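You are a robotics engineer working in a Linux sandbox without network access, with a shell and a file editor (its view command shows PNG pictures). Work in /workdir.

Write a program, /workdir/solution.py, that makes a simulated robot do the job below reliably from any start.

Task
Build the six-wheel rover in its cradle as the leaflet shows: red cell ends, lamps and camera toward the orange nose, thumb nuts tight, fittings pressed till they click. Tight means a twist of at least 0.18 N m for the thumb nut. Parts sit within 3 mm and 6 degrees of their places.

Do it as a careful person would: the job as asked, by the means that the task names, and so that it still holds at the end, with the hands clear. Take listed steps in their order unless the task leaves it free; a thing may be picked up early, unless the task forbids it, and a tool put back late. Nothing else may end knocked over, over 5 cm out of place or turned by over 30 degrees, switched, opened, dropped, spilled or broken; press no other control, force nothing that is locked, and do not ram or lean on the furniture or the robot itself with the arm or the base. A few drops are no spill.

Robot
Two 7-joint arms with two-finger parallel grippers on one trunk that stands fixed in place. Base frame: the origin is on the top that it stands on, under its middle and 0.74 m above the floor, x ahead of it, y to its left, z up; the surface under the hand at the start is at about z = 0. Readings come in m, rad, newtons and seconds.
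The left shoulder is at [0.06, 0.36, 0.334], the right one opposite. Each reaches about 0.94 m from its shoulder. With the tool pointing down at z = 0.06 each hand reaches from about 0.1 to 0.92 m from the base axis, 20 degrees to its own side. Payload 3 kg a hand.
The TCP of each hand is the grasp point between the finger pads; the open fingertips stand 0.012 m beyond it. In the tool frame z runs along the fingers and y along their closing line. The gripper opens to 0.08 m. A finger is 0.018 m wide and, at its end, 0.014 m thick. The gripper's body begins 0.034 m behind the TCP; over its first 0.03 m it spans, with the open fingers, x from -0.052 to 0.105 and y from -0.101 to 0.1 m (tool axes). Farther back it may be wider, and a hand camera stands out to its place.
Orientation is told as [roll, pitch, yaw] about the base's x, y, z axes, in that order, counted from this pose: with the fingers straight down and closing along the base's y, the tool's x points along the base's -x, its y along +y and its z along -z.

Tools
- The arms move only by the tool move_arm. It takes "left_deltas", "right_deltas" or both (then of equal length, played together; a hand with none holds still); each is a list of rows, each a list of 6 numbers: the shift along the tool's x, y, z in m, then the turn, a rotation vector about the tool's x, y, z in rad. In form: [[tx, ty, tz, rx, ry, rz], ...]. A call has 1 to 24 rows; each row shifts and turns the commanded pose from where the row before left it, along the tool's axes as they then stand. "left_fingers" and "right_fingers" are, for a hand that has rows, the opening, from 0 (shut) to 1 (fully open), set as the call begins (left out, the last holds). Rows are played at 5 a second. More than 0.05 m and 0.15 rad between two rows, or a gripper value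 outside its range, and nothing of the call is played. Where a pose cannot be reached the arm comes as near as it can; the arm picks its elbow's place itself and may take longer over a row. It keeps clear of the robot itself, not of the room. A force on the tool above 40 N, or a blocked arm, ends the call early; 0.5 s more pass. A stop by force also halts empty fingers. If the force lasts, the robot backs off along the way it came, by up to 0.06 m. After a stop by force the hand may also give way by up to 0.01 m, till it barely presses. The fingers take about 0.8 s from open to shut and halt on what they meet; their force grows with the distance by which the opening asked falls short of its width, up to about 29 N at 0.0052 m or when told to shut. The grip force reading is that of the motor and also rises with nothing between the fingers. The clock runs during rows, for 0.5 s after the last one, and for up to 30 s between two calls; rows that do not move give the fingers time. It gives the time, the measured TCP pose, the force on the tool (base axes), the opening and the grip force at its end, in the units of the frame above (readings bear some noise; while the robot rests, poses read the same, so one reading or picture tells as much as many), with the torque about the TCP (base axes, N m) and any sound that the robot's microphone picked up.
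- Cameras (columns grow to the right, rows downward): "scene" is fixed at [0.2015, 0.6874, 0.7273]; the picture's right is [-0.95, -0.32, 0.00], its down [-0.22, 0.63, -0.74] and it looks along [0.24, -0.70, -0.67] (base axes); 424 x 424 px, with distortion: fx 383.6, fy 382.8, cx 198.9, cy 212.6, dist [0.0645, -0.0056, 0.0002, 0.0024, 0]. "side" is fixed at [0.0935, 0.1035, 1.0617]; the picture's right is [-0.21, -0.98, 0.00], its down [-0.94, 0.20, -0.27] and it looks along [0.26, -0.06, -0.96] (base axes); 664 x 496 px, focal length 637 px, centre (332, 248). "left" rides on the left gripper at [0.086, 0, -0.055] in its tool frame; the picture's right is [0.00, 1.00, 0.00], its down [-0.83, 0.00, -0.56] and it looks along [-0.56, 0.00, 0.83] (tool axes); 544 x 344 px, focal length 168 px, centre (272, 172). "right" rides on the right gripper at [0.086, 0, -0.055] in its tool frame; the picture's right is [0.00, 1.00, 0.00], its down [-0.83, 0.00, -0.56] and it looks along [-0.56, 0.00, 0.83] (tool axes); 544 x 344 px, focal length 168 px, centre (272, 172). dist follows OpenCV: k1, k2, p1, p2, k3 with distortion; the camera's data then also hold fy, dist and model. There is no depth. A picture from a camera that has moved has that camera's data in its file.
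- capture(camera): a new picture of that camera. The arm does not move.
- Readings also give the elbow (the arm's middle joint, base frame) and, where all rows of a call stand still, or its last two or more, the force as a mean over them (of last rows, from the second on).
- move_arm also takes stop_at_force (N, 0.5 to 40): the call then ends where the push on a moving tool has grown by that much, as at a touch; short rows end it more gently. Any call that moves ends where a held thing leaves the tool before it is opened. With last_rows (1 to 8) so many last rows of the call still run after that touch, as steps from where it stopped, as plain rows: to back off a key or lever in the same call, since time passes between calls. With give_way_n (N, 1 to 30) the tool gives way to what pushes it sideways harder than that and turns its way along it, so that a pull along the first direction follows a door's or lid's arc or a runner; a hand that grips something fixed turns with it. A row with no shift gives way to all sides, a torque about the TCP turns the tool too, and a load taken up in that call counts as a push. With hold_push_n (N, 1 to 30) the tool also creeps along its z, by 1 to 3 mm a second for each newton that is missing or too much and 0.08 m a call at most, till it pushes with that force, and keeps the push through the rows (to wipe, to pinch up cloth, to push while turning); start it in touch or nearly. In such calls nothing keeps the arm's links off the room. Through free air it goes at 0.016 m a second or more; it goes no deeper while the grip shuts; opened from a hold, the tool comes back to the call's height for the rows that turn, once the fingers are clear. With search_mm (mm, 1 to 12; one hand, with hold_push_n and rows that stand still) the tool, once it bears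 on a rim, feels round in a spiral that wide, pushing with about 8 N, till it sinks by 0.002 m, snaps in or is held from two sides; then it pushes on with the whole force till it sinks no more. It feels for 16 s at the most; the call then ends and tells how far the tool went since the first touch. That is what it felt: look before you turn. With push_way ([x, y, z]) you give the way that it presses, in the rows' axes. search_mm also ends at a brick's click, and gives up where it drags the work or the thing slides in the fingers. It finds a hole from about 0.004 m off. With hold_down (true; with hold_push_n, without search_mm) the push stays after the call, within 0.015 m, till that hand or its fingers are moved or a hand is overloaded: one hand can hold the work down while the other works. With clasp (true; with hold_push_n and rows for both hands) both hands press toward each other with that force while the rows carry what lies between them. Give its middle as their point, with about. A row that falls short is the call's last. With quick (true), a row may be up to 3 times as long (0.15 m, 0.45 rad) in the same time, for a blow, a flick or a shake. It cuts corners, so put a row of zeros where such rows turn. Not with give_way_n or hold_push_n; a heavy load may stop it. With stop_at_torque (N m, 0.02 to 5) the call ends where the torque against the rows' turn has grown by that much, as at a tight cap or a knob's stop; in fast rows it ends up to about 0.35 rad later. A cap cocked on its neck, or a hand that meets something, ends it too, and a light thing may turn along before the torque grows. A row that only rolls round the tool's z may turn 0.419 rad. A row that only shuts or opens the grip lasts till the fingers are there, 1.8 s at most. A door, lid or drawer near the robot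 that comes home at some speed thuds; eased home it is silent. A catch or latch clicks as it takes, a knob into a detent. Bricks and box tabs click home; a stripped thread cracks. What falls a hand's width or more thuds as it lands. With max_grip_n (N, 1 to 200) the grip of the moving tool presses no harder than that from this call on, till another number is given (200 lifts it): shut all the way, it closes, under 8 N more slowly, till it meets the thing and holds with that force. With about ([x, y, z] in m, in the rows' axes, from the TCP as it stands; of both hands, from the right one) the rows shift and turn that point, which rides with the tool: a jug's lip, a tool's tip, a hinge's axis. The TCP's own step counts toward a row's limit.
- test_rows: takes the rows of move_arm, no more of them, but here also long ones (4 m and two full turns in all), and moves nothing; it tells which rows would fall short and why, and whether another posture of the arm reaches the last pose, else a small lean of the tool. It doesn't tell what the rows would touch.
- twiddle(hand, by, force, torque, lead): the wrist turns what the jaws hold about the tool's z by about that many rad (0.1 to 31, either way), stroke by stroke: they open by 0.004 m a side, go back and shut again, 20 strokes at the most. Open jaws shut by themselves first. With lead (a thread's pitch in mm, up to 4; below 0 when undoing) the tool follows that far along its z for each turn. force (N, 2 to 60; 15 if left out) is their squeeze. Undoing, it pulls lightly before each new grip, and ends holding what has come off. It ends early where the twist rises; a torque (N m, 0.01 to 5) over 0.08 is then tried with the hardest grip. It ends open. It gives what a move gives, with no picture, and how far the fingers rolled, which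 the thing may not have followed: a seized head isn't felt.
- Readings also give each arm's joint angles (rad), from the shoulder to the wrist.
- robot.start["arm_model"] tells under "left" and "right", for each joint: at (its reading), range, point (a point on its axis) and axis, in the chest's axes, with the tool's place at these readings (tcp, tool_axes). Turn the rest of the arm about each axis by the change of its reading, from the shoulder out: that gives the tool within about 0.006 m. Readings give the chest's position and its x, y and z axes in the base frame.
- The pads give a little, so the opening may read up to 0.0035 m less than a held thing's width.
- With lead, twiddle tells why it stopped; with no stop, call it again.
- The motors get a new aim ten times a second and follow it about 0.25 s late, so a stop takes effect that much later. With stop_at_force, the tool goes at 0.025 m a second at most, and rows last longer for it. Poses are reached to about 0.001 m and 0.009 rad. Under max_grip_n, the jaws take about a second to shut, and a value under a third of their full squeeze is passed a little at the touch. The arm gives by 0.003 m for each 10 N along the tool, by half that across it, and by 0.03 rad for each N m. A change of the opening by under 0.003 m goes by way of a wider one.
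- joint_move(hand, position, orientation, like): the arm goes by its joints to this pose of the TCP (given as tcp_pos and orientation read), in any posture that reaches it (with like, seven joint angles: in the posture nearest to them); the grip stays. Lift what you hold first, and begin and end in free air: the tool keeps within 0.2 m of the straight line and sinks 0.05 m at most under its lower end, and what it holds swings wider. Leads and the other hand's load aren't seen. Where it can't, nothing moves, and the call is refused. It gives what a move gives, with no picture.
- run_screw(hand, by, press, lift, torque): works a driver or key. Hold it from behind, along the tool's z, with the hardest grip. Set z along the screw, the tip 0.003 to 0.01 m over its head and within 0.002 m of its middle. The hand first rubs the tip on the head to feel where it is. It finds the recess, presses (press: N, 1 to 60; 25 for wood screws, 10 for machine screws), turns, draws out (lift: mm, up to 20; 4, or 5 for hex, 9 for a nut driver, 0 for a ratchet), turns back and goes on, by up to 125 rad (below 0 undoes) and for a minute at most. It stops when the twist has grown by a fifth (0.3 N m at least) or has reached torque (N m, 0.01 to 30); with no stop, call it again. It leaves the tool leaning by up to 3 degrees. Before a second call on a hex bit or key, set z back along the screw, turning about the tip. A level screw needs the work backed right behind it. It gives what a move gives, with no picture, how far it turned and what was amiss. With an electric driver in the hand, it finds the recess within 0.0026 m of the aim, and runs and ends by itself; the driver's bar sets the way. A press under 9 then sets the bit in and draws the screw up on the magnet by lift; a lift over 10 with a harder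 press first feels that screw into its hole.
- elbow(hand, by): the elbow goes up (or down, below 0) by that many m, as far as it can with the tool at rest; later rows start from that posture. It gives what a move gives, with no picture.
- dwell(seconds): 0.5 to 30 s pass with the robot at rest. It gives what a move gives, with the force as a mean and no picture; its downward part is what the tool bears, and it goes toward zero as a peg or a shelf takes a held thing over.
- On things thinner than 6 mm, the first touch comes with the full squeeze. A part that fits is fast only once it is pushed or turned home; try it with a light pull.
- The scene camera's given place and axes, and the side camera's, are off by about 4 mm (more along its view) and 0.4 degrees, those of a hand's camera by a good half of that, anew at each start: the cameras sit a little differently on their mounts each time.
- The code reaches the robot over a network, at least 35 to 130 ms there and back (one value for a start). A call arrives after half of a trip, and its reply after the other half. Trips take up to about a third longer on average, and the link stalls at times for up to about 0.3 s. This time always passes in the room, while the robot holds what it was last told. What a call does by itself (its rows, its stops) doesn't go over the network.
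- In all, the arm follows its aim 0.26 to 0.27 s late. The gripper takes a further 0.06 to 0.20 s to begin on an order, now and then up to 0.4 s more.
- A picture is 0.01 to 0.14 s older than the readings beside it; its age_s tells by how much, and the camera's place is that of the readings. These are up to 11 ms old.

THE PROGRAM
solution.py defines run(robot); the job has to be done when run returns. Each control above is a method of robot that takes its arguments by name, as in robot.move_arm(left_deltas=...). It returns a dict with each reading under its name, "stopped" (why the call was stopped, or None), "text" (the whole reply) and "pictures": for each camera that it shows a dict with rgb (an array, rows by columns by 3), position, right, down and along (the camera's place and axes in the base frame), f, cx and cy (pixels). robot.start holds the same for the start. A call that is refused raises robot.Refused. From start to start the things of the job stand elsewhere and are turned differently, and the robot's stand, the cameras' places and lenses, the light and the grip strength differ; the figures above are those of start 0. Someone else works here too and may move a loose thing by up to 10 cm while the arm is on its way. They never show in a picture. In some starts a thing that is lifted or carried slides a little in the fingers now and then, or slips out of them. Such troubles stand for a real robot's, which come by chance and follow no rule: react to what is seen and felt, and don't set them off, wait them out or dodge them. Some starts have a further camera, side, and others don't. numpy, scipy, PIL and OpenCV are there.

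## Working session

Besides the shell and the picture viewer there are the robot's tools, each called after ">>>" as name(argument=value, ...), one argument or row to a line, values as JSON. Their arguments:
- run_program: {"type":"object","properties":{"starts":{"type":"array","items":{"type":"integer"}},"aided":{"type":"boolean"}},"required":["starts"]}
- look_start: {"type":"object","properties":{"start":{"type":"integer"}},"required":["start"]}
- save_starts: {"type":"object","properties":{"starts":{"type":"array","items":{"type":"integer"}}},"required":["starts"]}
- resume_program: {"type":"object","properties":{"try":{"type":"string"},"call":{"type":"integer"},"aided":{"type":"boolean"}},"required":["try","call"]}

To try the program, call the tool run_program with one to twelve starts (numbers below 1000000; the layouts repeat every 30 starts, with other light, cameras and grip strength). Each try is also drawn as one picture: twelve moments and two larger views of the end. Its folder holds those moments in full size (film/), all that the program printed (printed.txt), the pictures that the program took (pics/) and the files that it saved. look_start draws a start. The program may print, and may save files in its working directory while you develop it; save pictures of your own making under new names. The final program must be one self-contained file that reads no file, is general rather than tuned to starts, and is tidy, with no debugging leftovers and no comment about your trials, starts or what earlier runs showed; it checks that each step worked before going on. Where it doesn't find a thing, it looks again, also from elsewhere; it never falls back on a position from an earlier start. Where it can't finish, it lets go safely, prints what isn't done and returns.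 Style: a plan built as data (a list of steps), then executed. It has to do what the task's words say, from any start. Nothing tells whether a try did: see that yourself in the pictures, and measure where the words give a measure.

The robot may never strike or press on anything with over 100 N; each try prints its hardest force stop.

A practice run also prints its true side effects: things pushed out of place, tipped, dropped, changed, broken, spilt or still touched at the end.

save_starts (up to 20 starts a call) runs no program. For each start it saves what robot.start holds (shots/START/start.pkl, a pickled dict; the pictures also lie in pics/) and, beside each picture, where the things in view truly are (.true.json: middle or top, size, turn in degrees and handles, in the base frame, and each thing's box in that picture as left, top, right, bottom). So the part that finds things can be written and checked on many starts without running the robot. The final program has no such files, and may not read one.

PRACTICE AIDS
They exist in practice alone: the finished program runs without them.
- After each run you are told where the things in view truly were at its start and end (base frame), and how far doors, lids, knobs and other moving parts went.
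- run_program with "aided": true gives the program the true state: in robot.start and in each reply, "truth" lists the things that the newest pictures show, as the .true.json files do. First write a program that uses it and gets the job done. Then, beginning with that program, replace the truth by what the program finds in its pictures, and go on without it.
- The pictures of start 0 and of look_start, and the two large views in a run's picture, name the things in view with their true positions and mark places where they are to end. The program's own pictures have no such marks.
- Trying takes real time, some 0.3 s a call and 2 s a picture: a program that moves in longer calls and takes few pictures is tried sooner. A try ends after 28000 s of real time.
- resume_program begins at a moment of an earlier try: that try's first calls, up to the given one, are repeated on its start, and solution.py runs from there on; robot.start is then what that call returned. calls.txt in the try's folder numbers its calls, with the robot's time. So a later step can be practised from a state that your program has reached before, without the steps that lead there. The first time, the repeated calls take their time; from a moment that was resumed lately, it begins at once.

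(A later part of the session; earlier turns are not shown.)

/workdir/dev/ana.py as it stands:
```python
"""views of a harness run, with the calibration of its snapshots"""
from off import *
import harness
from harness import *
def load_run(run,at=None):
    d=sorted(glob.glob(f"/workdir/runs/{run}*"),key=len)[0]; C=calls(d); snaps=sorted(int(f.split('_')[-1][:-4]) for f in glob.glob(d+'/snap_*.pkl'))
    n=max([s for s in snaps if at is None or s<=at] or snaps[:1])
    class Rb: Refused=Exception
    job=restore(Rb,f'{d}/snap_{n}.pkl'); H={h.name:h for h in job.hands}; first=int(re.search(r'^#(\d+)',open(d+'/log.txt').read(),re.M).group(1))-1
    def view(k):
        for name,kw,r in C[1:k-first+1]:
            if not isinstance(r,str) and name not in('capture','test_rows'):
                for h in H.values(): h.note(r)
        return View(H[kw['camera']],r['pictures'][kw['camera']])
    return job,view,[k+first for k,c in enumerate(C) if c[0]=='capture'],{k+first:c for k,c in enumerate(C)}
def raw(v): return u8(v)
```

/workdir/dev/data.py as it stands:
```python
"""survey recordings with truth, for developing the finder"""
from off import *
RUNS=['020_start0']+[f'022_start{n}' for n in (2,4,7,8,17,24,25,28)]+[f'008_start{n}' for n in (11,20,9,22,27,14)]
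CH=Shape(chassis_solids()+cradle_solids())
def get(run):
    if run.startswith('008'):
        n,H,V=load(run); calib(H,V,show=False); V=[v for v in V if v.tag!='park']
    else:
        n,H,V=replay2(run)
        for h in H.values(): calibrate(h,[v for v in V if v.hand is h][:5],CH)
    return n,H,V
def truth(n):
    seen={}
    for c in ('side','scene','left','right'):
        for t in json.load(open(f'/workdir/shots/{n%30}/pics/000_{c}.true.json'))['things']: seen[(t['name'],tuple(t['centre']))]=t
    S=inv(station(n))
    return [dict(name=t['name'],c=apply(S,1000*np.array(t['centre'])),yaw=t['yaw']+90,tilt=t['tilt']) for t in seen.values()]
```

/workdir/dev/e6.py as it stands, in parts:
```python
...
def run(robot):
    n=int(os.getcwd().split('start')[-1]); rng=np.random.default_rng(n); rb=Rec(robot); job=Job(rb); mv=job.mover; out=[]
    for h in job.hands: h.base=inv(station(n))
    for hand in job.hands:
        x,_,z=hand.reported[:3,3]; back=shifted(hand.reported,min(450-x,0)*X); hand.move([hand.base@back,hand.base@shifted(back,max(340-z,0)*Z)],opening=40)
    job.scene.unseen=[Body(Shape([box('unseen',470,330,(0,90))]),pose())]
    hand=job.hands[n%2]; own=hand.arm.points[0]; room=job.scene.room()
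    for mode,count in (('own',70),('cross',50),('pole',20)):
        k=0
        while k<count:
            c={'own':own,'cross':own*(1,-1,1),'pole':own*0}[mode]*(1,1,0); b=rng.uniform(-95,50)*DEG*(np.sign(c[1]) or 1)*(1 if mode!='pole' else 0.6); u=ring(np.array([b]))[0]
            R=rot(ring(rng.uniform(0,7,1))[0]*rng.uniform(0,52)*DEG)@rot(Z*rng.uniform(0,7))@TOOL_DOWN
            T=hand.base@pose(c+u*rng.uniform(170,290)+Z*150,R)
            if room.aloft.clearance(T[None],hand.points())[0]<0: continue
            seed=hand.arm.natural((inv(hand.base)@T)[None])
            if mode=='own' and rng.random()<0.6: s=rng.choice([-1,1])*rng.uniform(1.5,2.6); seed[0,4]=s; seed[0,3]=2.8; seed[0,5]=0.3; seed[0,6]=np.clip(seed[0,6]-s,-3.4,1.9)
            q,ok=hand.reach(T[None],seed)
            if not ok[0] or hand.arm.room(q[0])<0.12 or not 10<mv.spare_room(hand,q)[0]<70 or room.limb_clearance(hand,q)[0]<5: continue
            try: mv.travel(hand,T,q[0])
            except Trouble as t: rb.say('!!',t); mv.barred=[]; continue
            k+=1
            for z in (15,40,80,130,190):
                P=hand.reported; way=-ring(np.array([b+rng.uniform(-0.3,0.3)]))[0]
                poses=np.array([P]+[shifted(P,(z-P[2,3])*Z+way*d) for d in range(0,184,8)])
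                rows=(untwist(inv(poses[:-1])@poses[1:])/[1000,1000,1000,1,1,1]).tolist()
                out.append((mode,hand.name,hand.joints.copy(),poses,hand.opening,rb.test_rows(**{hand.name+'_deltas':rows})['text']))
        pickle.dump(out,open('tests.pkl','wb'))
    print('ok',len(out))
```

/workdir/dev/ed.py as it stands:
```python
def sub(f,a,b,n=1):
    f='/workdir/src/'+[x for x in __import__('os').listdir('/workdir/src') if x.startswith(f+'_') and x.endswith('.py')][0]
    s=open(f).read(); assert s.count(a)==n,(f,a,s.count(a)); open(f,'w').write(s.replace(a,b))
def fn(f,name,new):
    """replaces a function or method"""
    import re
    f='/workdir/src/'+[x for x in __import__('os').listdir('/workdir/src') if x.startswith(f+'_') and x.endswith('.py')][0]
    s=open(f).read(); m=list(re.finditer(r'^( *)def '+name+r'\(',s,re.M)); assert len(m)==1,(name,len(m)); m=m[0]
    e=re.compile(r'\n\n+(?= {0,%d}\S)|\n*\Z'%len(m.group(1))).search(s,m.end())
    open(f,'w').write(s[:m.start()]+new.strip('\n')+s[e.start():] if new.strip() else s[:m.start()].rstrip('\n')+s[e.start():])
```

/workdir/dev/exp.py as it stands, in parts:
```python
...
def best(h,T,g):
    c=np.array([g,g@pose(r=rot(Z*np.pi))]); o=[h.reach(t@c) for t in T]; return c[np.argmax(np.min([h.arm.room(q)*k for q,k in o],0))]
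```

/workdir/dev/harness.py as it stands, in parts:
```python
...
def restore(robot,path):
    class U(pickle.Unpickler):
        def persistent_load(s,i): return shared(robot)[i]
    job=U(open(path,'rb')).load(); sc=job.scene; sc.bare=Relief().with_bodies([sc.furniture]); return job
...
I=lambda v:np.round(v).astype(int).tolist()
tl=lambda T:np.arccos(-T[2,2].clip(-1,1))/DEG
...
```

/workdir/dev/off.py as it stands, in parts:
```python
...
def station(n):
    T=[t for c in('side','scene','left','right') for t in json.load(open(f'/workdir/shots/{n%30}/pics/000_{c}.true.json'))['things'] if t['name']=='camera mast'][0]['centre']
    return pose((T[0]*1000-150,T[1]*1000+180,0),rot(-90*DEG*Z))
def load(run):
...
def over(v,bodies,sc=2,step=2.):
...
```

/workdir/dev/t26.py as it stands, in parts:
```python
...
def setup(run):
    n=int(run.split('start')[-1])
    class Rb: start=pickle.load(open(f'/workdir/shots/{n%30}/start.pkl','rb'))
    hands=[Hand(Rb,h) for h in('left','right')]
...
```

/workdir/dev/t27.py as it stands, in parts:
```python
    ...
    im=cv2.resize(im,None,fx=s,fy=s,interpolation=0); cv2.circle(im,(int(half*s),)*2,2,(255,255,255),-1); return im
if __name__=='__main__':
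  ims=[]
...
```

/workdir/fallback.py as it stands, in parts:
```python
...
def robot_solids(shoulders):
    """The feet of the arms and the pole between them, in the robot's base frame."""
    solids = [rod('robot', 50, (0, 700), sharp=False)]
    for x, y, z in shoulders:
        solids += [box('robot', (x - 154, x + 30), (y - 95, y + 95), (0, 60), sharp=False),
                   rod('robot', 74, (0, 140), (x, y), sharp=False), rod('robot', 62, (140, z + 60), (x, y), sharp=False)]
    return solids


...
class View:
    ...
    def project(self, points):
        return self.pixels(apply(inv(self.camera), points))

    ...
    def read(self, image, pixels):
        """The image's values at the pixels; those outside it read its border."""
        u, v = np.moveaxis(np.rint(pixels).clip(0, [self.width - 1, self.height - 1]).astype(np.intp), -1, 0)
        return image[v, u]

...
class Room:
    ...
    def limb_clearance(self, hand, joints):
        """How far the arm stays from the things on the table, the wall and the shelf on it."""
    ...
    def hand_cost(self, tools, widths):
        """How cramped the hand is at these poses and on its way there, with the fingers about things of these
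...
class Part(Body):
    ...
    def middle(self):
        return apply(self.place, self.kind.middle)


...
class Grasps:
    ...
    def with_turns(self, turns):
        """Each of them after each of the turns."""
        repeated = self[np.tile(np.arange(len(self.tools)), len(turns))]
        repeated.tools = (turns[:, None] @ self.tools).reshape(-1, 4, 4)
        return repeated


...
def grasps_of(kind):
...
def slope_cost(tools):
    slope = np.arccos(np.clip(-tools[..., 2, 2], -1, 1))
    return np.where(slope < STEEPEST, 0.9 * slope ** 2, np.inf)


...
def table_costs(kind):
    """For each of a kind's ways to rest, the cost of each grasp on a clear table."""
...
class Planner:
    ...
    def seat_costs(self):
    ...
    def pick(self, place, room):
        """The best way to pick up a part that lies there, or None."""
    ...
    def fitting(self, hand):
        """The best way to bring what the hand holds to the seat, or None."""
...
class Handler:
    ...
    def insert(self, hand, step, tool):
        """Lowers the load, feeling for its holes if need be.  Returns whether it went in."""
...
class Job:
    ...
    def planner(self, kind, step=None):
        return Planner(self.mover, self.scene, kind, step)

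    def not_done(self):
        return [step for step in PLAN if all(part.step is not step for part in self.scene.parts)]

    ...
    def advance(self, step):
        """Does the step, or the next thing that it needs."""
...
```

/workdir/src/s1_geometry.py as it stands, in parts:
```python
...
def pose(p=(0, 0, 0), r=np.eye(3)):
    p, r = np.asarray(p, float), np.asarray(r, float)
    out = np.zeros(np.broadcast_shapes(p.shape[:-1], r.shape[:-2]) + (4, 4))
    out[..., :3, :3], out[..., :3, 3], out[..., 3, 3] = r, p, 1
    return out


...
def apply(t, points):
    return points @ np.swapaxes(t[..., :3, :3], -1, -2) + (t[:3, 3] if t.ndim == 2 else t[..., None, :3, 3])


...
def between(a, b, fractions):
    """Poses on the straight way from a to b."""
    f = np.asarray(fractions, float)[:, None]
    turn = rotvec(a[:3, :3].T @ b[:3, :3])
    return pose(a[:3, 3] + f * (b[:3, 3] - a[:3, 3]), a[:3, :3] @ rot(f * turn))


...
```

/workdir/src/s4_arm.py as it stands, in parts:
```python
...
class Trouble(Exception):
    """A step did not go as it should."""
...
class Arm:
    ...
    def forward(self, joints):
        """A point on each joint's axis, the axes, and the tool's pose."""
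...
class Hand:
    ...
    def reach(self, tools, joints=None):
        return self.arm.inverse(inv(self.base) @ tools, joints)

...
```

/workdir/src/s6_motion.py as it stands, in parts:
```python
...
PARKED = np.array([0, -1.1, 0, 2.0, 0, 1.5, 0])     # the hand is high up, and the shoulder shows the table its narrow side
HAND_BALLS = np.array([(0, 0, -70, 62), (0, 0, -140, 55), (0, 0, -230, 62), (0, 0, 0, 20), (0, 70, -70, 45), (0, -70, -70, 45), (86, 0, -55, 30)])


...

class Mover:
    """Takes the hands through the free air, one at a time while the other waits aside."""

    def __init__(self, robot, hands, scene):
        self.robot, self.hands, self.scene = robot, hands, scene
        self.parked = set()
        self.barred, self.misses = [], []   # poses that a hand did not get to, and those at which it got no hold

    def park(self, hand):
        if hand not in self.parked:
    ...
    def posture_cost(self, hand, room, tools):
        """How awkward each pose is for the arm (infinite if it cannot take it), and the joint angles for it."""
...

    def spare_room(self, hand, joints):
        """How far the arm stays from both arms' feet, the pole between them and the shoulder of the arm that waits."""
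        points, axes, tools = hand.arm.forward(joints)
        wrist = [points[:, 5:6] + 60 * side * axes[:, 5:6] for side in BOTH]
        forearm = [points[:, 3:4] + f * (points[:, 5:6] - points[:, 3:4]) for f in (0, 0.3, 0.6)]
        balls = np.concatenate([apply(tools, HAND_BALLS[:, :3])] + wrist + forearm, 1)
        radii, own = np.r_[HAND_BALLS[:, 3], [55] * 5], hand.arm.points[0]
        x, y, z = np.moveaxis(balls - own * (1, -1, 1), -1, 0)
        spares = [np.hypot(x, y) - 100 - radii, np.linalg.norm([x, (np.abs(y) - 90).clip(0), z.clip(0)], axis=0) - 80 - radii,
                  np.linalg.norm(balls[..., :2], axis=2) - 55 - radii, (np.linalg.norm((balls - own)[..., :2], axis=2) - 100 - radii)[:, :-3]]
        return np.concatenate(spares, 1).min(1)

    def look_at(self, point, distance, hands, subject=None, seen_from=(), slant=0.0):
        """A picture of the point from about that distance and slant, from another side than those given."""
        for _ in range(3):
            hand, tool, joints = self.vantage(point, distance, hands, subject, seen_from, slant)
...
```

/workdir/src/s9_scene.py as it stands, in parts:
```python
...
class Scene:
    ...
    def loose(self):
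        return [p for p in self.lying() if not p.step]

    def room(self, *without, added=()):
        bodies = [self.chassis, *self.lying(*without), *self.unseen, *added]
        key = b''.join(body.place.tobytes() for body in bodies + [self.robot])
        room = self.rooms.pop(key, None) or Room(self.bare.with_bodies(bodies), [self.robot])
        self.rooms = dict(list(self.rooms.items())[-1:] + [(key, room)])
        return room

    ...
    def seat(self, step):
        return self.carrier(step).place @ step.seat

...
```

View /workdir/runs/030_start20/film.png

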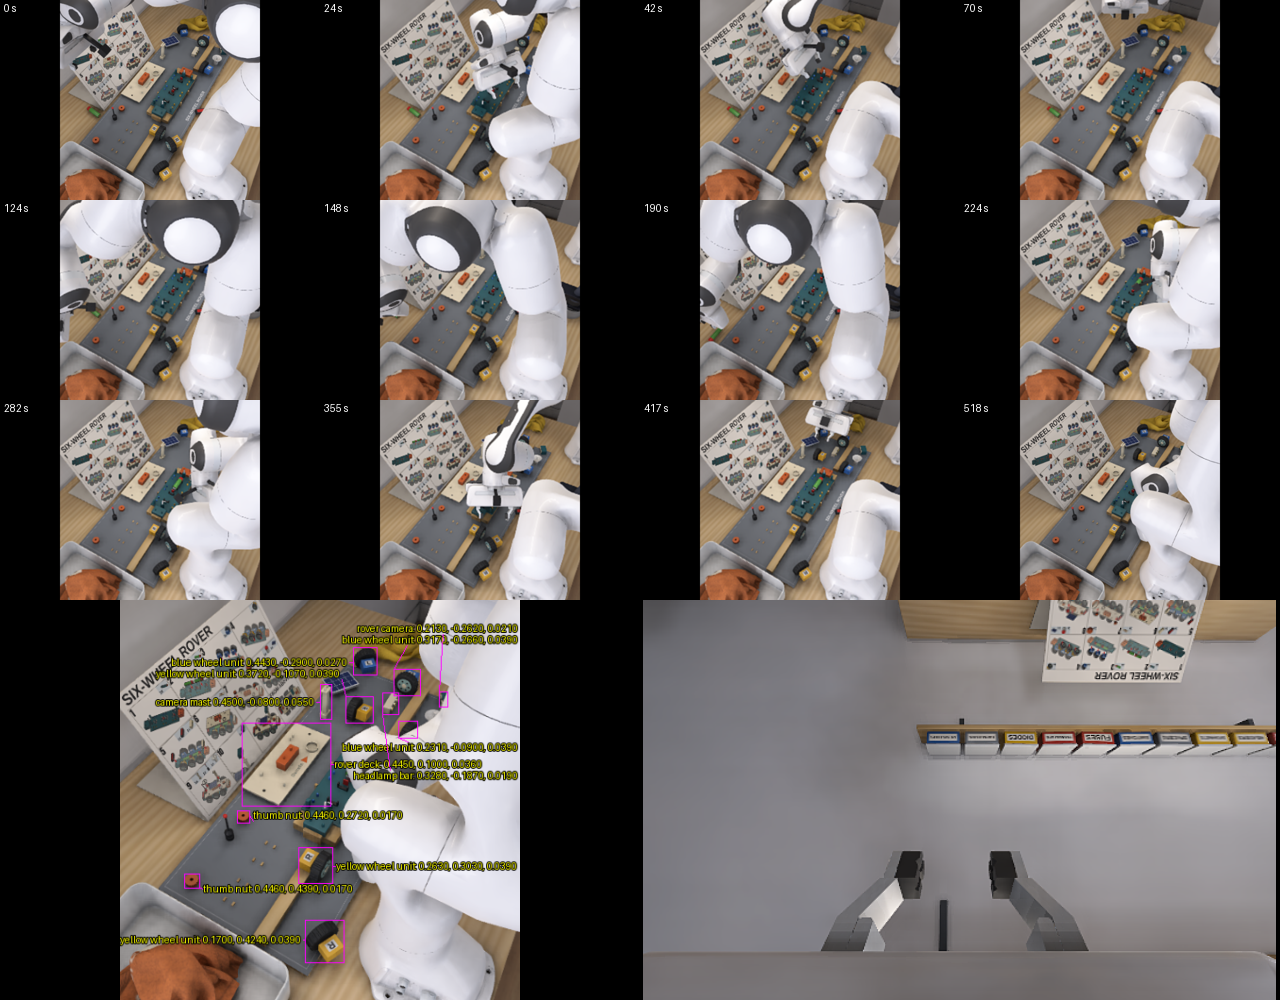

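```bash
cd /workdir; cat > /tmp/g1.py <<'E'
import sys; sys.path.insert(0,'/workdir/dev')
from ana import *
job,view,pics,C=load_run('030_start20',52)
for h in job.hands:
    P,A,T=h.arm.forward(PARKED[None]); print(P[0].round(),T[0].round(1))
print([(p.kind.name,I(apply(inv(job.hands[0].base),p.middle))) for p in job.scene.parts])
E
python /tmp/g1.py; ls runs | tail -20; for r in runs/0{27,28,30}_*; do echo $r $(ls $r | grep snap | sed 's/[^0-9]//g' | sort -n | head -1); done
```

```text
[[  60.  360.  334.]
 [  60.  360.  334.]
 [-222.  360.  477.]
 [-184.  360.  551.]
 [  65.  360.  854.]
 [  65.  360.  854.]
 [ 203.  360.  835.]] [[ -0.7  -0.    0.7 270.1]
 [  0.    1.    0.  360. ]
 [ -0.7   0.   -0.7 761. ]
 [  0.    0.    0.    1. ]]
[[  60. -360.  334.]
 [  60. -360.  334.]
 [-222. -360.  477.]
 [-184. -360.  551.]
 [  65. -360.  854.]
 [  65. -360.  854.]
 [ 202. -360.  835.]] [[  -0.7    0.     0.7  270. ]
 [   0.     1.    -0.  -360.1]
 [  -0.7    0.    -0.7  761. ]
 [   0.     0.     0.     1. ]]
[('deck', [445, 100, 37]), ('blue wheel', [231, -90, 39]), ('blue wheel', [317, -266, 39]), ('blue wheel', [443, -290, 27]), ('yellow wheel', [170, 424, 39]), ('yellow wheel', [188, 313, 39]), ('yellow wheel', [263, 303, 39]), ('cell', [538, 338, 9]), ('cell', [121, 230, 9]), ('dish', [214, -170, 33]), ('solar panel', [466, -189, 20]), ('camera', [215, -261, 22]), ('thumb nut', [446, 271, 17]), ('thumb nut', [446, 439, 17]), ('lamp bar', [326, -187, 20]), ('mast', [449, -80, 55]), ('bumper', [158, 117, 15]), ('canister', [137, 37, 17]), ('whip', [445, 322, 49])]
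027_start5
028_start0
028_start1
028_start11
028_start14
028_start2
028_start3
028_start4
028_start6
029_start14
030_start0
030_start1
030_start11
030_start14
030_start2
030_start20
030_start3
030_start4
031_start14
031_start23
runs/027_start11 48
runs/027_start14 50
runs/027_start3 55
runs/027_start5 49
runs/028_start0 49
runs/028_start1 51
runs/028_start11 49
runs/028_start14 51
runs/028_start2 49
runs/028_start3 52
runs/028_start4 49
runs/028_start6 50
runs/030_start0 51
runs/030_start1 52
runs/030_start11 50
runs/030_start14 52
runs/030_start2 50
runs/030_start20 52
runs/030_start3 50
runs/030_start4 60
```

```bash
cd /workdir; cat > /tmp/g2.py <<'E'
import sys; sys.path.insert(0,'/workdir/dev')
from ana import *
out=[]
for run in ('030_start20','030_start3','030_start11'):
    job,view,pics,C=load_run(run,52)
    for k in pics[:70]:
        v=view(k); o=apply(job.hands[0].base,np.array([0,0,60.])); uv,z=v.project(o[None])
        if z[0]>0 and 60<uv[0,0]<480 and 40<uv[0,1]<230: out.append((z[0],run,k,over(v,[],1),uv[0]))
out.sort(key=lambda o:o[0]); print([(round(o[0]),o[1],o[2]) for o in out][:12])
ims=[cv2.circle(o[3].copy(),tuple(o[4].astype(int)),3,(255,0,255),-1) for o in out[:2]]
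cv2.imwrite('/workdir/v/a.png',np.hstack(ims)[...,::-1])
E
python /tmp/g2.py
```

```text
[(162, '030_start20', 140), (176, '030_start3', 189), (187, '030_start11', 42), (202, '030_start20', 142), (202, '030_start20', 19), (206, '030_start20', 144), (207, '030_start11', 18), (209, '030_start20', 181), (210, '030_start3', 42), (231, '030_start11', 202), (248, '030_start11', 165), (604, '030_start11', 163)]
```

View /workdir/v/a.png

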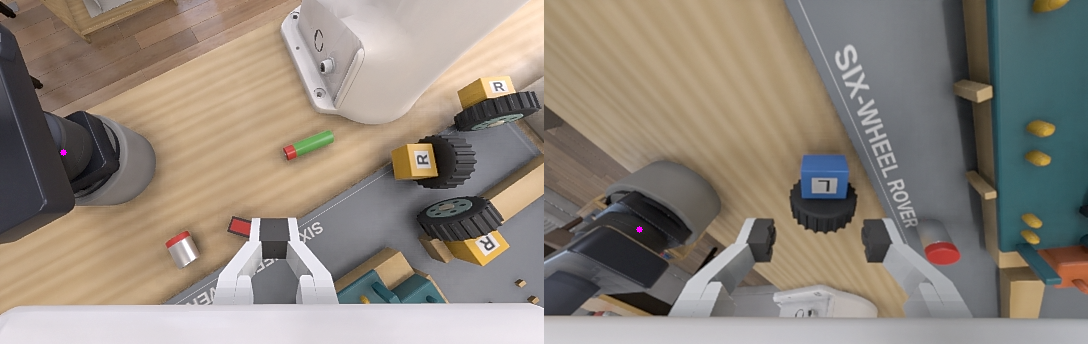

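```bash
cd /workdir; cat > /tmp/p1.py <<'E'
import sys; sys.path.insert(0,'/workdir/dev')
from ed import *
sub('s2','''    solids = [rod('robot', 50, (0, 700), sharp=False)]
''','''    solids = [rod('robot', 50, (0, 60), sharp=False), rod('robot', 42, (60, 330), (-10, 0), sharp=False)]
''')
sub('s6','''HAND_BALLS = np.array([(0, 0, -70, 62), (0, 0, -140, 55), (0, 0, -230, 62), (0, 0, 0, 20), (0, 70, -70, 45), (0, -70, -70, 45), (86, 0, -55, 30)])
''','''HAND_BALLS = np.array([(0, 0, -63, 52), (0, 77, -57, 26), (0, -77, -57, 26), (90, 0, -70, 18), (0, 40, 6, 10), (0, -40, 6, 10),
                       (0, 0, -140, 52), (0, 0, -230, 58)])     # middles in the tool frame, and radii
''')
sub('s6','''class Mover:
''','''def to_segment(points, a, b):
    along = ((points - a) @ (b - a) / np.sum((b - a) ** 2)).clip(0, 1)
    return np.linalg.norm(points - a - along[..., None] * (b - a), axis=-1)


class Mover:
''')
fn('s6','spare_room','''
    def spare_room(self, hand, joints):
        """How much nearer the robot lets the arm come to the feet, columns and shoulders of both arms and to the pole between."""
        points, axes, tools = hand.arm.forward(joints)
        wrist = [points[:, 5:6] + 60 * side * axes[:, 5:6] for side in BOTH]
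        forearm = [points[:, 3:4] + f * (points[:, 5:6] - points[:, 3:4]) for f in (0, 0.3, 0.55, 0.8)]
        balls = np.concatenate([apply(tools, HAND_BALLS[:, :3])] + wrist + forearm, 1)
        radii, own = np.r_[HAND_BALLS[:, 3], [55] * 6], hand.arm.points[0]
        other, flat = own * (1, -1, 1), np.array([1, 1, 0])
        capsules = [(shoulder * flat + 62 * Z, shoulder * flat + 113 * Z, 111) for shoulder in (own, other)]
        capsules += [(other * flat, other, 80), (other - 80 * Y, other + 80 * Y, 75), (35 * X, 340 * Z - 75 * X, 38)]
        spares = [to_segment(balls, a, b) - radius - radii for a, b, radius in capsules]
        spares.append((to_segment(balls, own * flat, own) - 90 - radii)[:, :-len(forearm)])
        return np.concatenate(spares, 1).min(1)
''')
E
python /tmp/p1.py
cat > dev/plan.py <<'E'
"""plays the plan offline on recorded scenes"""
from ana import *
K={k.name:k for k in CONTENTS}
SN={1:'030_start1',3:'030_start3',5:'027_start5',6:'028_start6',0:'030_start0',2:'030_start2',4:'030_start4',11:'030_start11',14:'030_start14',20:'030_start20'}
for d in sorted(glob.glob('/workdir/runs/0[3-9][2-9]_start*')+glob.glob('/workdir/runs/0[4-9][01]_start*')):
    if glob.glob(d+'/snap_*') and open(d+'/log.txt').read(3)=='#1 ': SN[int(d.split('start')[-1])%30]=os.path.basename(d)
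DET={int(f.split('start')[-1][:-4]):f for f in glob.glob('/workdir/v/det_*.pkl')}
ALL=sorted(set(SN)|set(DET))
def setup(n):
    class Rb: start=pickle.load(open(f'/workdir/shots/{n%30}/start.pkl','rb'))
    job=Job(Rb); sc=job.scene; sc.unseen=[]
    for h in job.hands: h.base=inv(station(n))
    if n in SN:
        d='/workdir/runs/'+SN[n]; old=restore(Rb,f"{d}/snap_{min(int(f.split('_')[-1][:-4]) for f in glob.glob(d+'/snap_*'))}.pkl").scene.parts
        sc.parts=[Part(p.kind.shape,p.place,p.kind) for p in old]
    else: sc.parts=[Part(K[a].shape,T,K[a]) for a,T in pickle.load(open(DET[n],'rb'))]
    sc.missing=[]; return job
def play(n,verbose):
    job=setup(n); sc,mv=job.scene,job.mover; T0=time.time(); line=[]; txt=[]
    Bs=lambda p:I(apply(inv(job.hands[0].base),p.middle)[:2])
    class Fake(Handler):
        def take(s,p,c):
            h=c.hand; h.load,h.held,h.width,h.opening=p,inv(c.tool)@c.place,c.width,c.width; h.reported=inv(h.base)@c.tool; h.joints=c.joints
            txt.append(f'[{p.kind.name if p.kind is not st.kind else ""} {h.name[0]} {Bs(p)} c={c.cost:.1f} t{tl(c.tool):.0f} w={c.width:.0f} s{mv.spare_room(h,c.joints[None])[0]:.0f}]')
        def lift(s,*a): pass
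        def put_down(s,h,c): h.load.place=c.place; txt.append(f'put {Bs(h.load)} t{tl(c.tool):.0f}'); h.load=None
        def shove(s,p,c): a=Bs(p); p.place=c.place; txt.append(f'SHOVE {p.kind.name} {c.hand.name[0]} {a}->{Bs(p)} c={c.cost:.1f} t{tl(c.tool):.0f}')
        def build_in(s,h,st,pl): c=pl.fitting(h); txt.append(f'fit {c.cost:.1f} t{tl(c.tool):.0f}'); h.load.place,h.load.step=sc.seat(st),st; h.load=None
    job.handler=Fake(mv,sc); job.lookout.inspect=lambda p:True; job.secure=lambda *a:False
    def nothing(*a): raise Trouble('missing')
    job.lookout.search_table=nothing
    for st in PLAN:
        t=time.time(); txt.clear()
        for k in range(7):
            try: job.advance(st)
            except Trouble as e: txt.append(f'TROUBLE {e}'); k=9; break
            if st not in job.not_done(): break
        if st in job.not_done():
            txt.append('FAILED'); k=9
            for h in job.hands: h.load=None
            p=[p for p in sc.loose() if p.kind is st.kind]; p=p[0] if p else sc.parts.append(Part(st.kind.shape,pose(),st.kind)) or sc.parts[-1]; p.place,p.step=sc.seat(st),st
        s=' '.join(txt); line.append(str(k))
        if verbose or k>2 or 'SHOVE' in s or max(map(float,re.findall(r'c=([\d.]+)',s)),default=0)>5: print(f' {n} {st.kind.name} {time.time()-t:.0f}s',s)
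    print(n,''.join(line),'%.0fs'%(time.time()-T0),flush=True)
if __name__=='__main__':
    for r in map(int,sys.argv[2:] or ALL): play(r,sys.argv[1]=='v')
E
(timeout 550 python dev/plan.py q 20 0 2 4 17 > /tmp/o1.txt 2>&1 &  timeout 550 python dev/plan.py q 1 7 8 9 27 > /tmp/o2.txt 2>&1; wait); cat /tmp/o1.txt /tmp/o2.txt
```

```text
 20 cell 5s SHOVE cell l [538, 338]->[574, 340] c=3.5 t40 [ l [574, 340] c=2.7 t23 w=64 s266] put [540, 457] t5 [ l [540, 457] c=0.4 t10 w=18 s230] fit 0.3 t10
 20 yellow wheel 2s TROUBLE the yellow wheel cannot be got at FAILED
20 0200001900000200000 23s
0 1000000010000000000 11s
 2 cell 4s SHOVE cell r [363, 379]->[368, 413] c=1.1 t0 [ r [368, 413] c=0.9 t19 w=18 s105] fit 0.3 t20
 2 cell 2s TROUBLE the cell cannot be got at FAILED
 2 yellow wheel 4s [ l [654, 372] c=6.1 t30 w=18 s313] put [134, 131] t35 [ r [134, 131] c=4.4 t5 w=18 s29] put [131, 86] t40 [ r [131, 86] c=3.0 t20 w=18 s23] put [170, 167] t25 [ r [170, 167] c=0.9 t25 w=18 s24] fit 0.5 t20
 2 lamp bar 19s SHOVE lamp bar r [232, 33]->[202, 98] c=17.1 t20 SHOVE lamp bar r [202, 98]->[202, 26] c=16.4 t0 SHOVE lamp bar l [202, 26]->[151, -25] c=16.8 t20 SHOVE lamp bar l [151, -25]->[100, -76] c=16.5 t20 SHOVE lamp bar l [100, -76]->[151, -25] c=16.5 t20 SHOVE lamp bar l [151, -25]->[100, -76] c=16.5 t20 SHOVE lamp bar l [100, -76]->[49, -127] c=16.5 t20 FAILED
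2 1900001319000000000 36s
 4 lamp bar 2s SHOVE lamp bar r [560, -202]->[575, -227] c=1.3 t40 [ l [575, -227] c=0.5 t8 w=56 s259] fit 0.1 t10
4 2000010011001000000 15s
17 0000201000000000000 11s
 1 yellow wheel 3s SHOVE yellow wheel r [243, 377]->[243, 422] c=2.4 t20 [ r [243, 422] c=1.1 t11 w=18 s14] fit 0.5 t20
1 0100000100000000000 18s
 7 blue wheel 3s [ l [141, -236] c=5.2 t45 w=18 s41] put [146, -56] t50 [ l [146, -56] c=3.0 t20 w=18 s17] put [143, -68] t25 [ l [143, -68] c=0.9 t25 w=18 s31] fit 0.6 t20
7 0000200111000000000 13s
 8 yellow wheel 3s SHOVE yellow wheel r [231, 393]->[214, 402] c=2.5 t20 [ r [214, 402] c=1.1 t19 w=18 s12] fit 0.4 t10
8 0002201100001000000 18s
 9 cell 1s TROUBLE the cell cannot be got at FAILED
9 0900001010000000000 11s
 27 cell 4s [yellow wheel r [321, 241] c=0.6 t8 w=18 s93] put [138, 140] t0 [yellow wheel l [467, 196] c=0.6 t9 w=18 s162] put [462, 59] t0 [ l [424, 275] c=2.7 t32 w=64 s154] put [540, 212] t10 [ l [540, 212] c=0.2 t0 w=18 s250] fit 0.1 t0
27 1300210010000000000 17s
```

```bash
cd /workdir; cat > dev/why.py <<'E'
from plan import *
def near(job,name,xy):
    B=inv(job.hands[0].base); return min((p for p in job.scene.parts if p.kind.name==name),key=lambda p:np.linalg.norm(apply(B,p.middle)[:2]-xy))
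def why(job,p,clear=()):
    sc,mv=job.scene,job.mover; room=sc.room(p,*clear); g=grasps_of(p.kind).with_turns(p.kind.turns); tools=p.place@g.tools; B=inv(job.hands[0].base)
    ok=np.isfinite(slope_cost(tools)); c=np.full(len(tools),np.inf); c[ok]=room.hand_cost(tools[ok],g.widths[ok]); f=np.isfinite(c)
    print(p.kind.name,I(apply(B,p.middle)),'axes in base',(B@p.place)[:3,:3].T.round(1).tolist(),'n',len(ok),'slope',ok.sum(),'hand',f.sum(),'widths',np.unique(g.widths[f].round()))
    print(' near:',[(o.kind.name,I(apply(B,o.middle)[:2])) for o in sc.loose() if o is not p and np.linalg.norm(o.middle-p.middle)<170])
    if not f.any(): return
    for h in job.hands:
        q,r=h.reach(tools[f]); s=mv.spare_room(h,q); l=room.limb_clearance(h,q)
        print(' ',h.name,'reached',r.sum(),'best spare',np.sort(s[r&(l>0)])[::-1][:4].round(),'posture ok',np.isfinite(mv.posture_cost(h,room,tools[f])[0]).sum())
def top(job,lo=(0,0),hi=(500,600),sc=1):
    """height map in the base frame"""
    h=job.scene.room().tight; xs,ys=np.meshgrid(np.arange(hi[0],lo[0],-1/sc),np.arange(hi[1],lo[1],-1/sc),indexing='ij'); P=apply(job.hands[0].base,np.stack([xs,ys,0*xs],-1))
    return cv2.applyColorMap((h.at(P)*2.5).clip(0,255).astype(np.uint8),cv2.COLORMAP_TURBO)
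E
cat > /tmp/g3.py <<'E'
import sys; sys.path.insert(0,'/workdir/dev')
from why import *
ims=[]
for n,name,xy in((20,'yellow wheel',(170,424)),(2,'cell',(231,414)),(2,'lamp bar',(232,33)),(9,'cell',(150,400))):
    job=setup(n); p=near(job,name,xy); print('--',n); why(job,p); why(job,p,[o for o in job.scene.loose() if o is not p])
    if name!='lamp bar': ims.append(top(job,(0,180),(400,560)))
cv2.imwrite('/workdir/v/a.png',np.hstack(ims))
E
python /tmp/g3.py
```

```text
-- 20
yellow wheel [171, 424, 39] axes in base [[-0.4, -0.9, 0.0], [0.9, -0.4, -0.0], [0.0, -0.0, 1.0]] n 2198 slope 544 hand 8 widths [18.]
 near: [('yellow wheel', [188, 313]), ('yellow wheel', [264, 303])]
  left reached 0 best spare [] posture ok 0
  right reached 1 best spare [-74.] posture ok 0
yellow wheel [171, 424, 39] axes in base [[-0.4, -0.9, 0.0], [0.9, -0.4, -0.0], [0.0, -0.0, 1.0]] n 2198 slope 544 hand 10 widths [18. 57.]
 near: [('yellow wheel', [188, 313]), ('yellow wheel', [264, 303])]
  left reached 2 best spare [ -9. -10.] posture ok 0
  right reached 3 best spare [ -9. -10. -74.] posture ok 0
-- 2
cell [230, 413, 19] axes in base [[1.0, -0.1, 0.1], [-0.1, -1.0, 0.2], [0.0, -0.2, -1.0]] n 41952 slope 11436 hand 0 widths []
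 near: [('yellow wheel', [214, 296]), ('cell', [363, 379])]
cell [230, 413, 19] axes in base [[1.0, -0.1, 0.1], [-0.1, -1.0, 0.2], [0.0, -0.2, -1.0]] n 41952 slope 11436 hand 0 widths []
 near: [('yellow wheel', [214, 296]), ('cell', [363, 379])]
-- 2
lamp bar [232, 33, 20] axes in base [[0.0, -0.1, -1.0], [-0.6, 0.8, -0.1], [0.8, 0.6, -0.0]] n 2224 slope 512 hand 171 widths [18. 56.]
 near: [('yellow wheel', [234, 150]), ('camera', [226, -61])]
  left reached 164 best spare [122. 122. 122. 121.] posture ok 159
  right reached 171 best spare [130. 129. 128. 128.] posture ok 170
lamp bar [232, 33, 20] axes in base [[0.0, -0.1, -1.0], [-0.6, 0.8, -0.1], [0.8, 0.6, -0.0]] n 2224 slope 512 hand 194 widths [18. 56.]
 near: [('yellow wheel', [234, 150]), ('camera', [226, -61])]
  left reached 183 best spare [126. 126. 126. 125.] posture ok 176
  right reached 194 best spare [137. 137. 136. 136.] posture ok 193
-- 9
cell [198, 394, 14] axes in base [[0.9, 0.4, 0.2], [-0.1, -0.2, 1.0], [0.4, -0.9, -0.1]] n 41952 slope 11104 hand 0 widths []
 near: [('yellow wheel', [222, 272]), ('yellow wheel', [313, 397])]
cell [198, 394, 14] axes in base [[0.9, 0.4, 0.2], [-0.1, -0.2, 1.0], [0.4, -0.9, -0.1]] n 41952 slope 11104 hand 54 widths [18.]
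 near: [('yellow wheel', [222, 272]), ('yellow wheel', [313, 397])]
  left reached 4 best spare [-20. -20. -26. -26.] posture ok 0
  right reached 54 best spare [ -6.  -6. -10. -10.] posture ok 0
```

View /workdir/v/a.png

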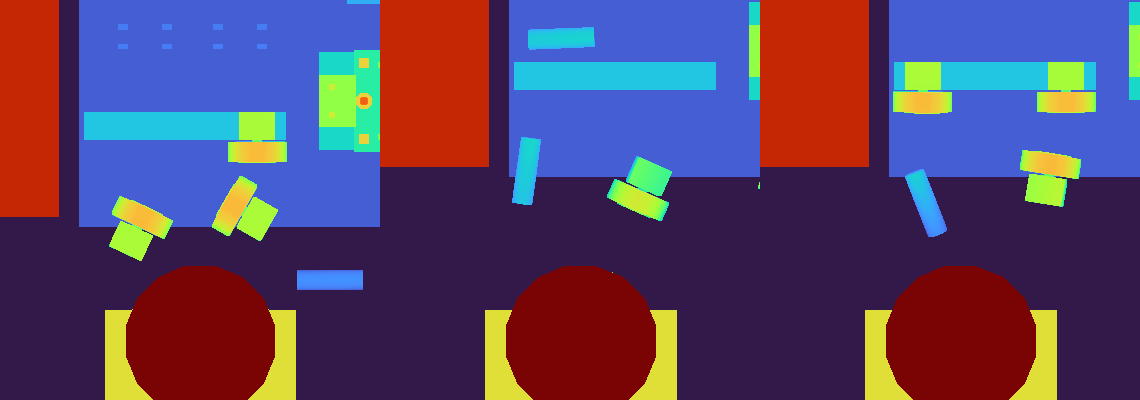

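```bash
cd /workdir; cat > /tmp/g4.py <<'E'
import sys; sys.path.insert(0,'/workdir/dev')
from why import *
job=setup(2); sc=job.scene
st=[s for s in PLAN if s.kind is LAMP_BAR][0]; pl=job.planner(LAMP_BAR,st); print(pl.rest_costs,[np.isfinite(v).sum() for v in pl.seat_costs().values()])
print([(o.kind.name,I(o.middle)) for o in sc.loose() if np.linalg.norm(o.middle[:2]-(128,0))<170])
p=near(job,'lamp bar',(232,33)); print(pl.pick(p.place,sc.room(p)) is not None, table_costs(LAMP_BAR).min(1))
out=[]
for run in ('030_start2','030_start4','030_start1','030_start20'):
    job,view,pics,C=load_run(run,60); best=[]
    for k in pics[:60]:
        v=view(k); o=np.array([-402,-115,91.]); uv,z=v.project(o[None])
        if z[0]>0 and 90<uv[0,0]<450 and 50<uv[0,1]<250 and v.eye[2]>180: best.append((np.linalg.norm(v.eye[:2]-o[:2]),k,v))
    v=min(best,key=lambda b:b[0])[2]
    xs,ys=np.meshgrid(np.arange(-560,-340,0.8),np.arange(100,-180,-0.8)); uv=v.project(np.stack([xs,ys,0*xs+91],-1))[0].astype(np.float32)
    im=cv2.remap(u8(v),uv[...,0],uv[...,1],cv2.INTER_CUBIC); cv2.rectangle(im,(-5,-5),(int(158/0.8),int(215/0.8)),(255,0,255),1); out.append(im); print(v.eye.round())
cv2.imwrite('/workdir/v/a.png',np.hstack(out)[...,::-1])
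E
python /tmp/g4.py
```

```text
[ 0. inf inf inf] [np.int64(132), np.int64(144)]
[('blue wheel', [247, -85, 39]), ('blue wheel', [274, -14, 39]), ('camera', [111, -124, 21]), ('lamp bar', [17, -118, 20]), ('mast', [180, 149, 55]), ('canister', [186, 101, 27])]
False [0.   0.01 0.01 0.  ]
[-303.  -47.  240.]
[-343. -116.  189.]
[-301.  -48.  242.]
[-349.  -35.  245.]
```

View /workdir/v/a.png

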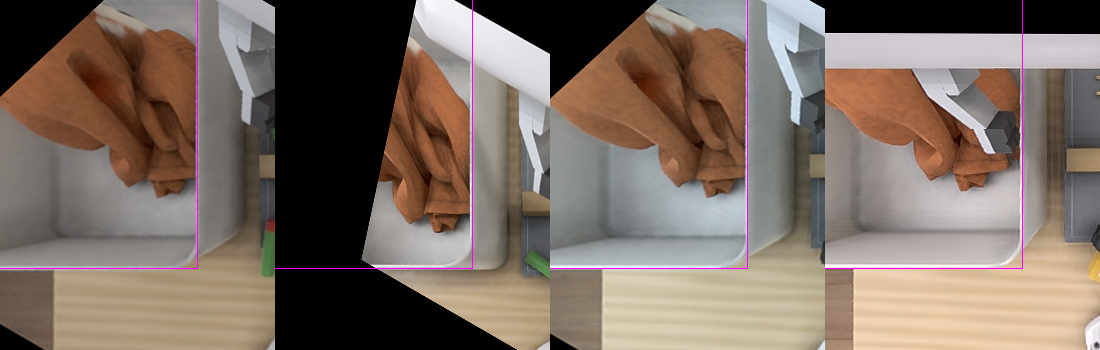

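```bash
cd /workdir; cat > /tmp/g5.py <<'E'
import sys; sys.path.insert(0,'/workdir/dev')
from why import *
job=setup(3); sc=job.scene; sc.parts=[]
for st in PLAN:
    if st.kind not in [p.kind for p in sc.parts]:
        pl=job.planner(st.kind,st); print(st.kind.name,pl.rest_costs.round(1))
    sc.parts.append(Part(st.kind.shape,sc.seat(st),st.kind,True,st))
k=LAMP_BAR; g=grasps_of(k); tc=table_costs(k); ang=np.arctan2(g.tools[:,0,2],-g.tools[:,2,2])/DEG; m=(np.abs(g.tools[:,1,1])>0.9)
for r,c in zip(k.rests,tc): print(r,np.unique(ang[m&np.isfinite(c)].round()))
print(np.unique(ang[m].round()))
E
python /tmp/g5.py
```

```text
cell [0.2]
blue wheel [0.6 0.9 2.  3.8 4.9 3.7 2.  0.9 0.8 4.3 2.2 2.2 3.1 2. ]
yellow wheel [0.6 0.9 2.  3.7 4.8 3.8 2.  0.9 0.8 4.2 2.4 2.5 3.1 2. ]
bumper [ 0. inf inf inf]
lamp bar [ 0. inf inf inf]
deck [0.]
thumb nut [0.3 inf]
canister [0.  1.4 inf]
solar panel [ 0. inf]
dish [0.  0.9 3.4]
whip [0.6 inf]
mast [0.  1.4 1.4 1.8 1.8]
camera [0.  1.4 1.3 inf 1.9 2. ]
[0. 0. 1.] [-50. -40. -30. -20. -10.   0.  10.  20.  30.  40.  50.]
[1. 0. 0.] [-140. -130. -120. -110. -100.  -90.  -80.  -70.  -60.  -50.  -40.]
[-1. -0. -0.] [ 40.  50.  60.  70.  80.  90. 100. 110. 120. 130. 140.]
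[-0. -0. -1.] [-180. -170. -160.  160.  170.]
[-180. -170. -160. -150. -140. -130. -120. -110. -100.  -90.  -80.  -70.  -60.  -50.  -40.  -30.  -20.  -10.    0.   10.   20.   30.   40.   50.   60.   70.   80.   90.  100.  110.  120.  130.  140.
  150.  160.  170.]
```

```bash
cd /workdir; cat > /tmp/g6.py <<'E'
import sys; sys.path.insert(0,'/workdir/dev')
from data import *
import collections
c=collections.defaultdict(list)
for n in range(30):
    for t in truth(n):
        if t['tilt']>15 and 'wheel' not in t['name'] and 'cell' not in t['name']: c[t['name']].append((n,round(t['tilt'])))
for k,v in c.items(): print(k,v)
E
python /tmp/g6.py; for r in runs/02[5-9]_* runs/030_*; do [ -f $r/log.txt ] && echo $r $(grep -c '^#.*left the tool' $r/log.txt) slid $(grep -c 'has slid' $r/log.txt) moved $(grep -c 'have been moved\|no longer where' $r/log.txt) done $(grep -c 'Done' $r/log.txt); done
```

```text
thumb nut [(4, 54), (21, 30), (25, 27)]
rover camera [(4, 26), (6, 25), (7, 25), (9, 90), (22, 18)]
headlamp bar [(10, 16)]
sample canister [(20, 89), (22, 89)]
rear bumper [(24, 18)]
runs/027_start11 0 slid 0 moved 0 done 7
runs/027_start14 0 slid 0 moved 0 done 7
runs/027_start3 0 slid 0 moved 0 done 7
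runs/027_start5 0 slid 0 moved 1 done 19
runs/028_start0 1 slid 0 moved 0 done 1
runs/028_start1 1 slid 0 moved 2 done 7
runs/028_start11 0 slid 0 moved 0 done 4
runs/028_start14 0 slid 0 moved 0 done 6
runs/028_start2 0 slid 0 moved 0 done 1
runs/028_start3 0 slid 0 moved 4 done 12
runs/028_start4 0 slid 0 moved 1 done 1
runs/028_start6 0 slid 0 moved 0 done 19
runs/029_start14 0 slid 0 moved 0 done 0
runs/030_start0 0 slid 0 moved 1 done 1
runs/030_start1 1 slid 0 moved 0 done 7
runs/030_start11 0 slid 0 moved 5 done 19
runs/030_start14 0 slid 0 moved 0 done 19
runs/030_start2 0 slid 0 moved 0 done 1
runs/030_start20 0 slid 0 moved 3 done 1
runs/030_start3 0 slid 0 moved 1 done 19
runs/030_start4 0 slid 0 moved 2 done 1
```

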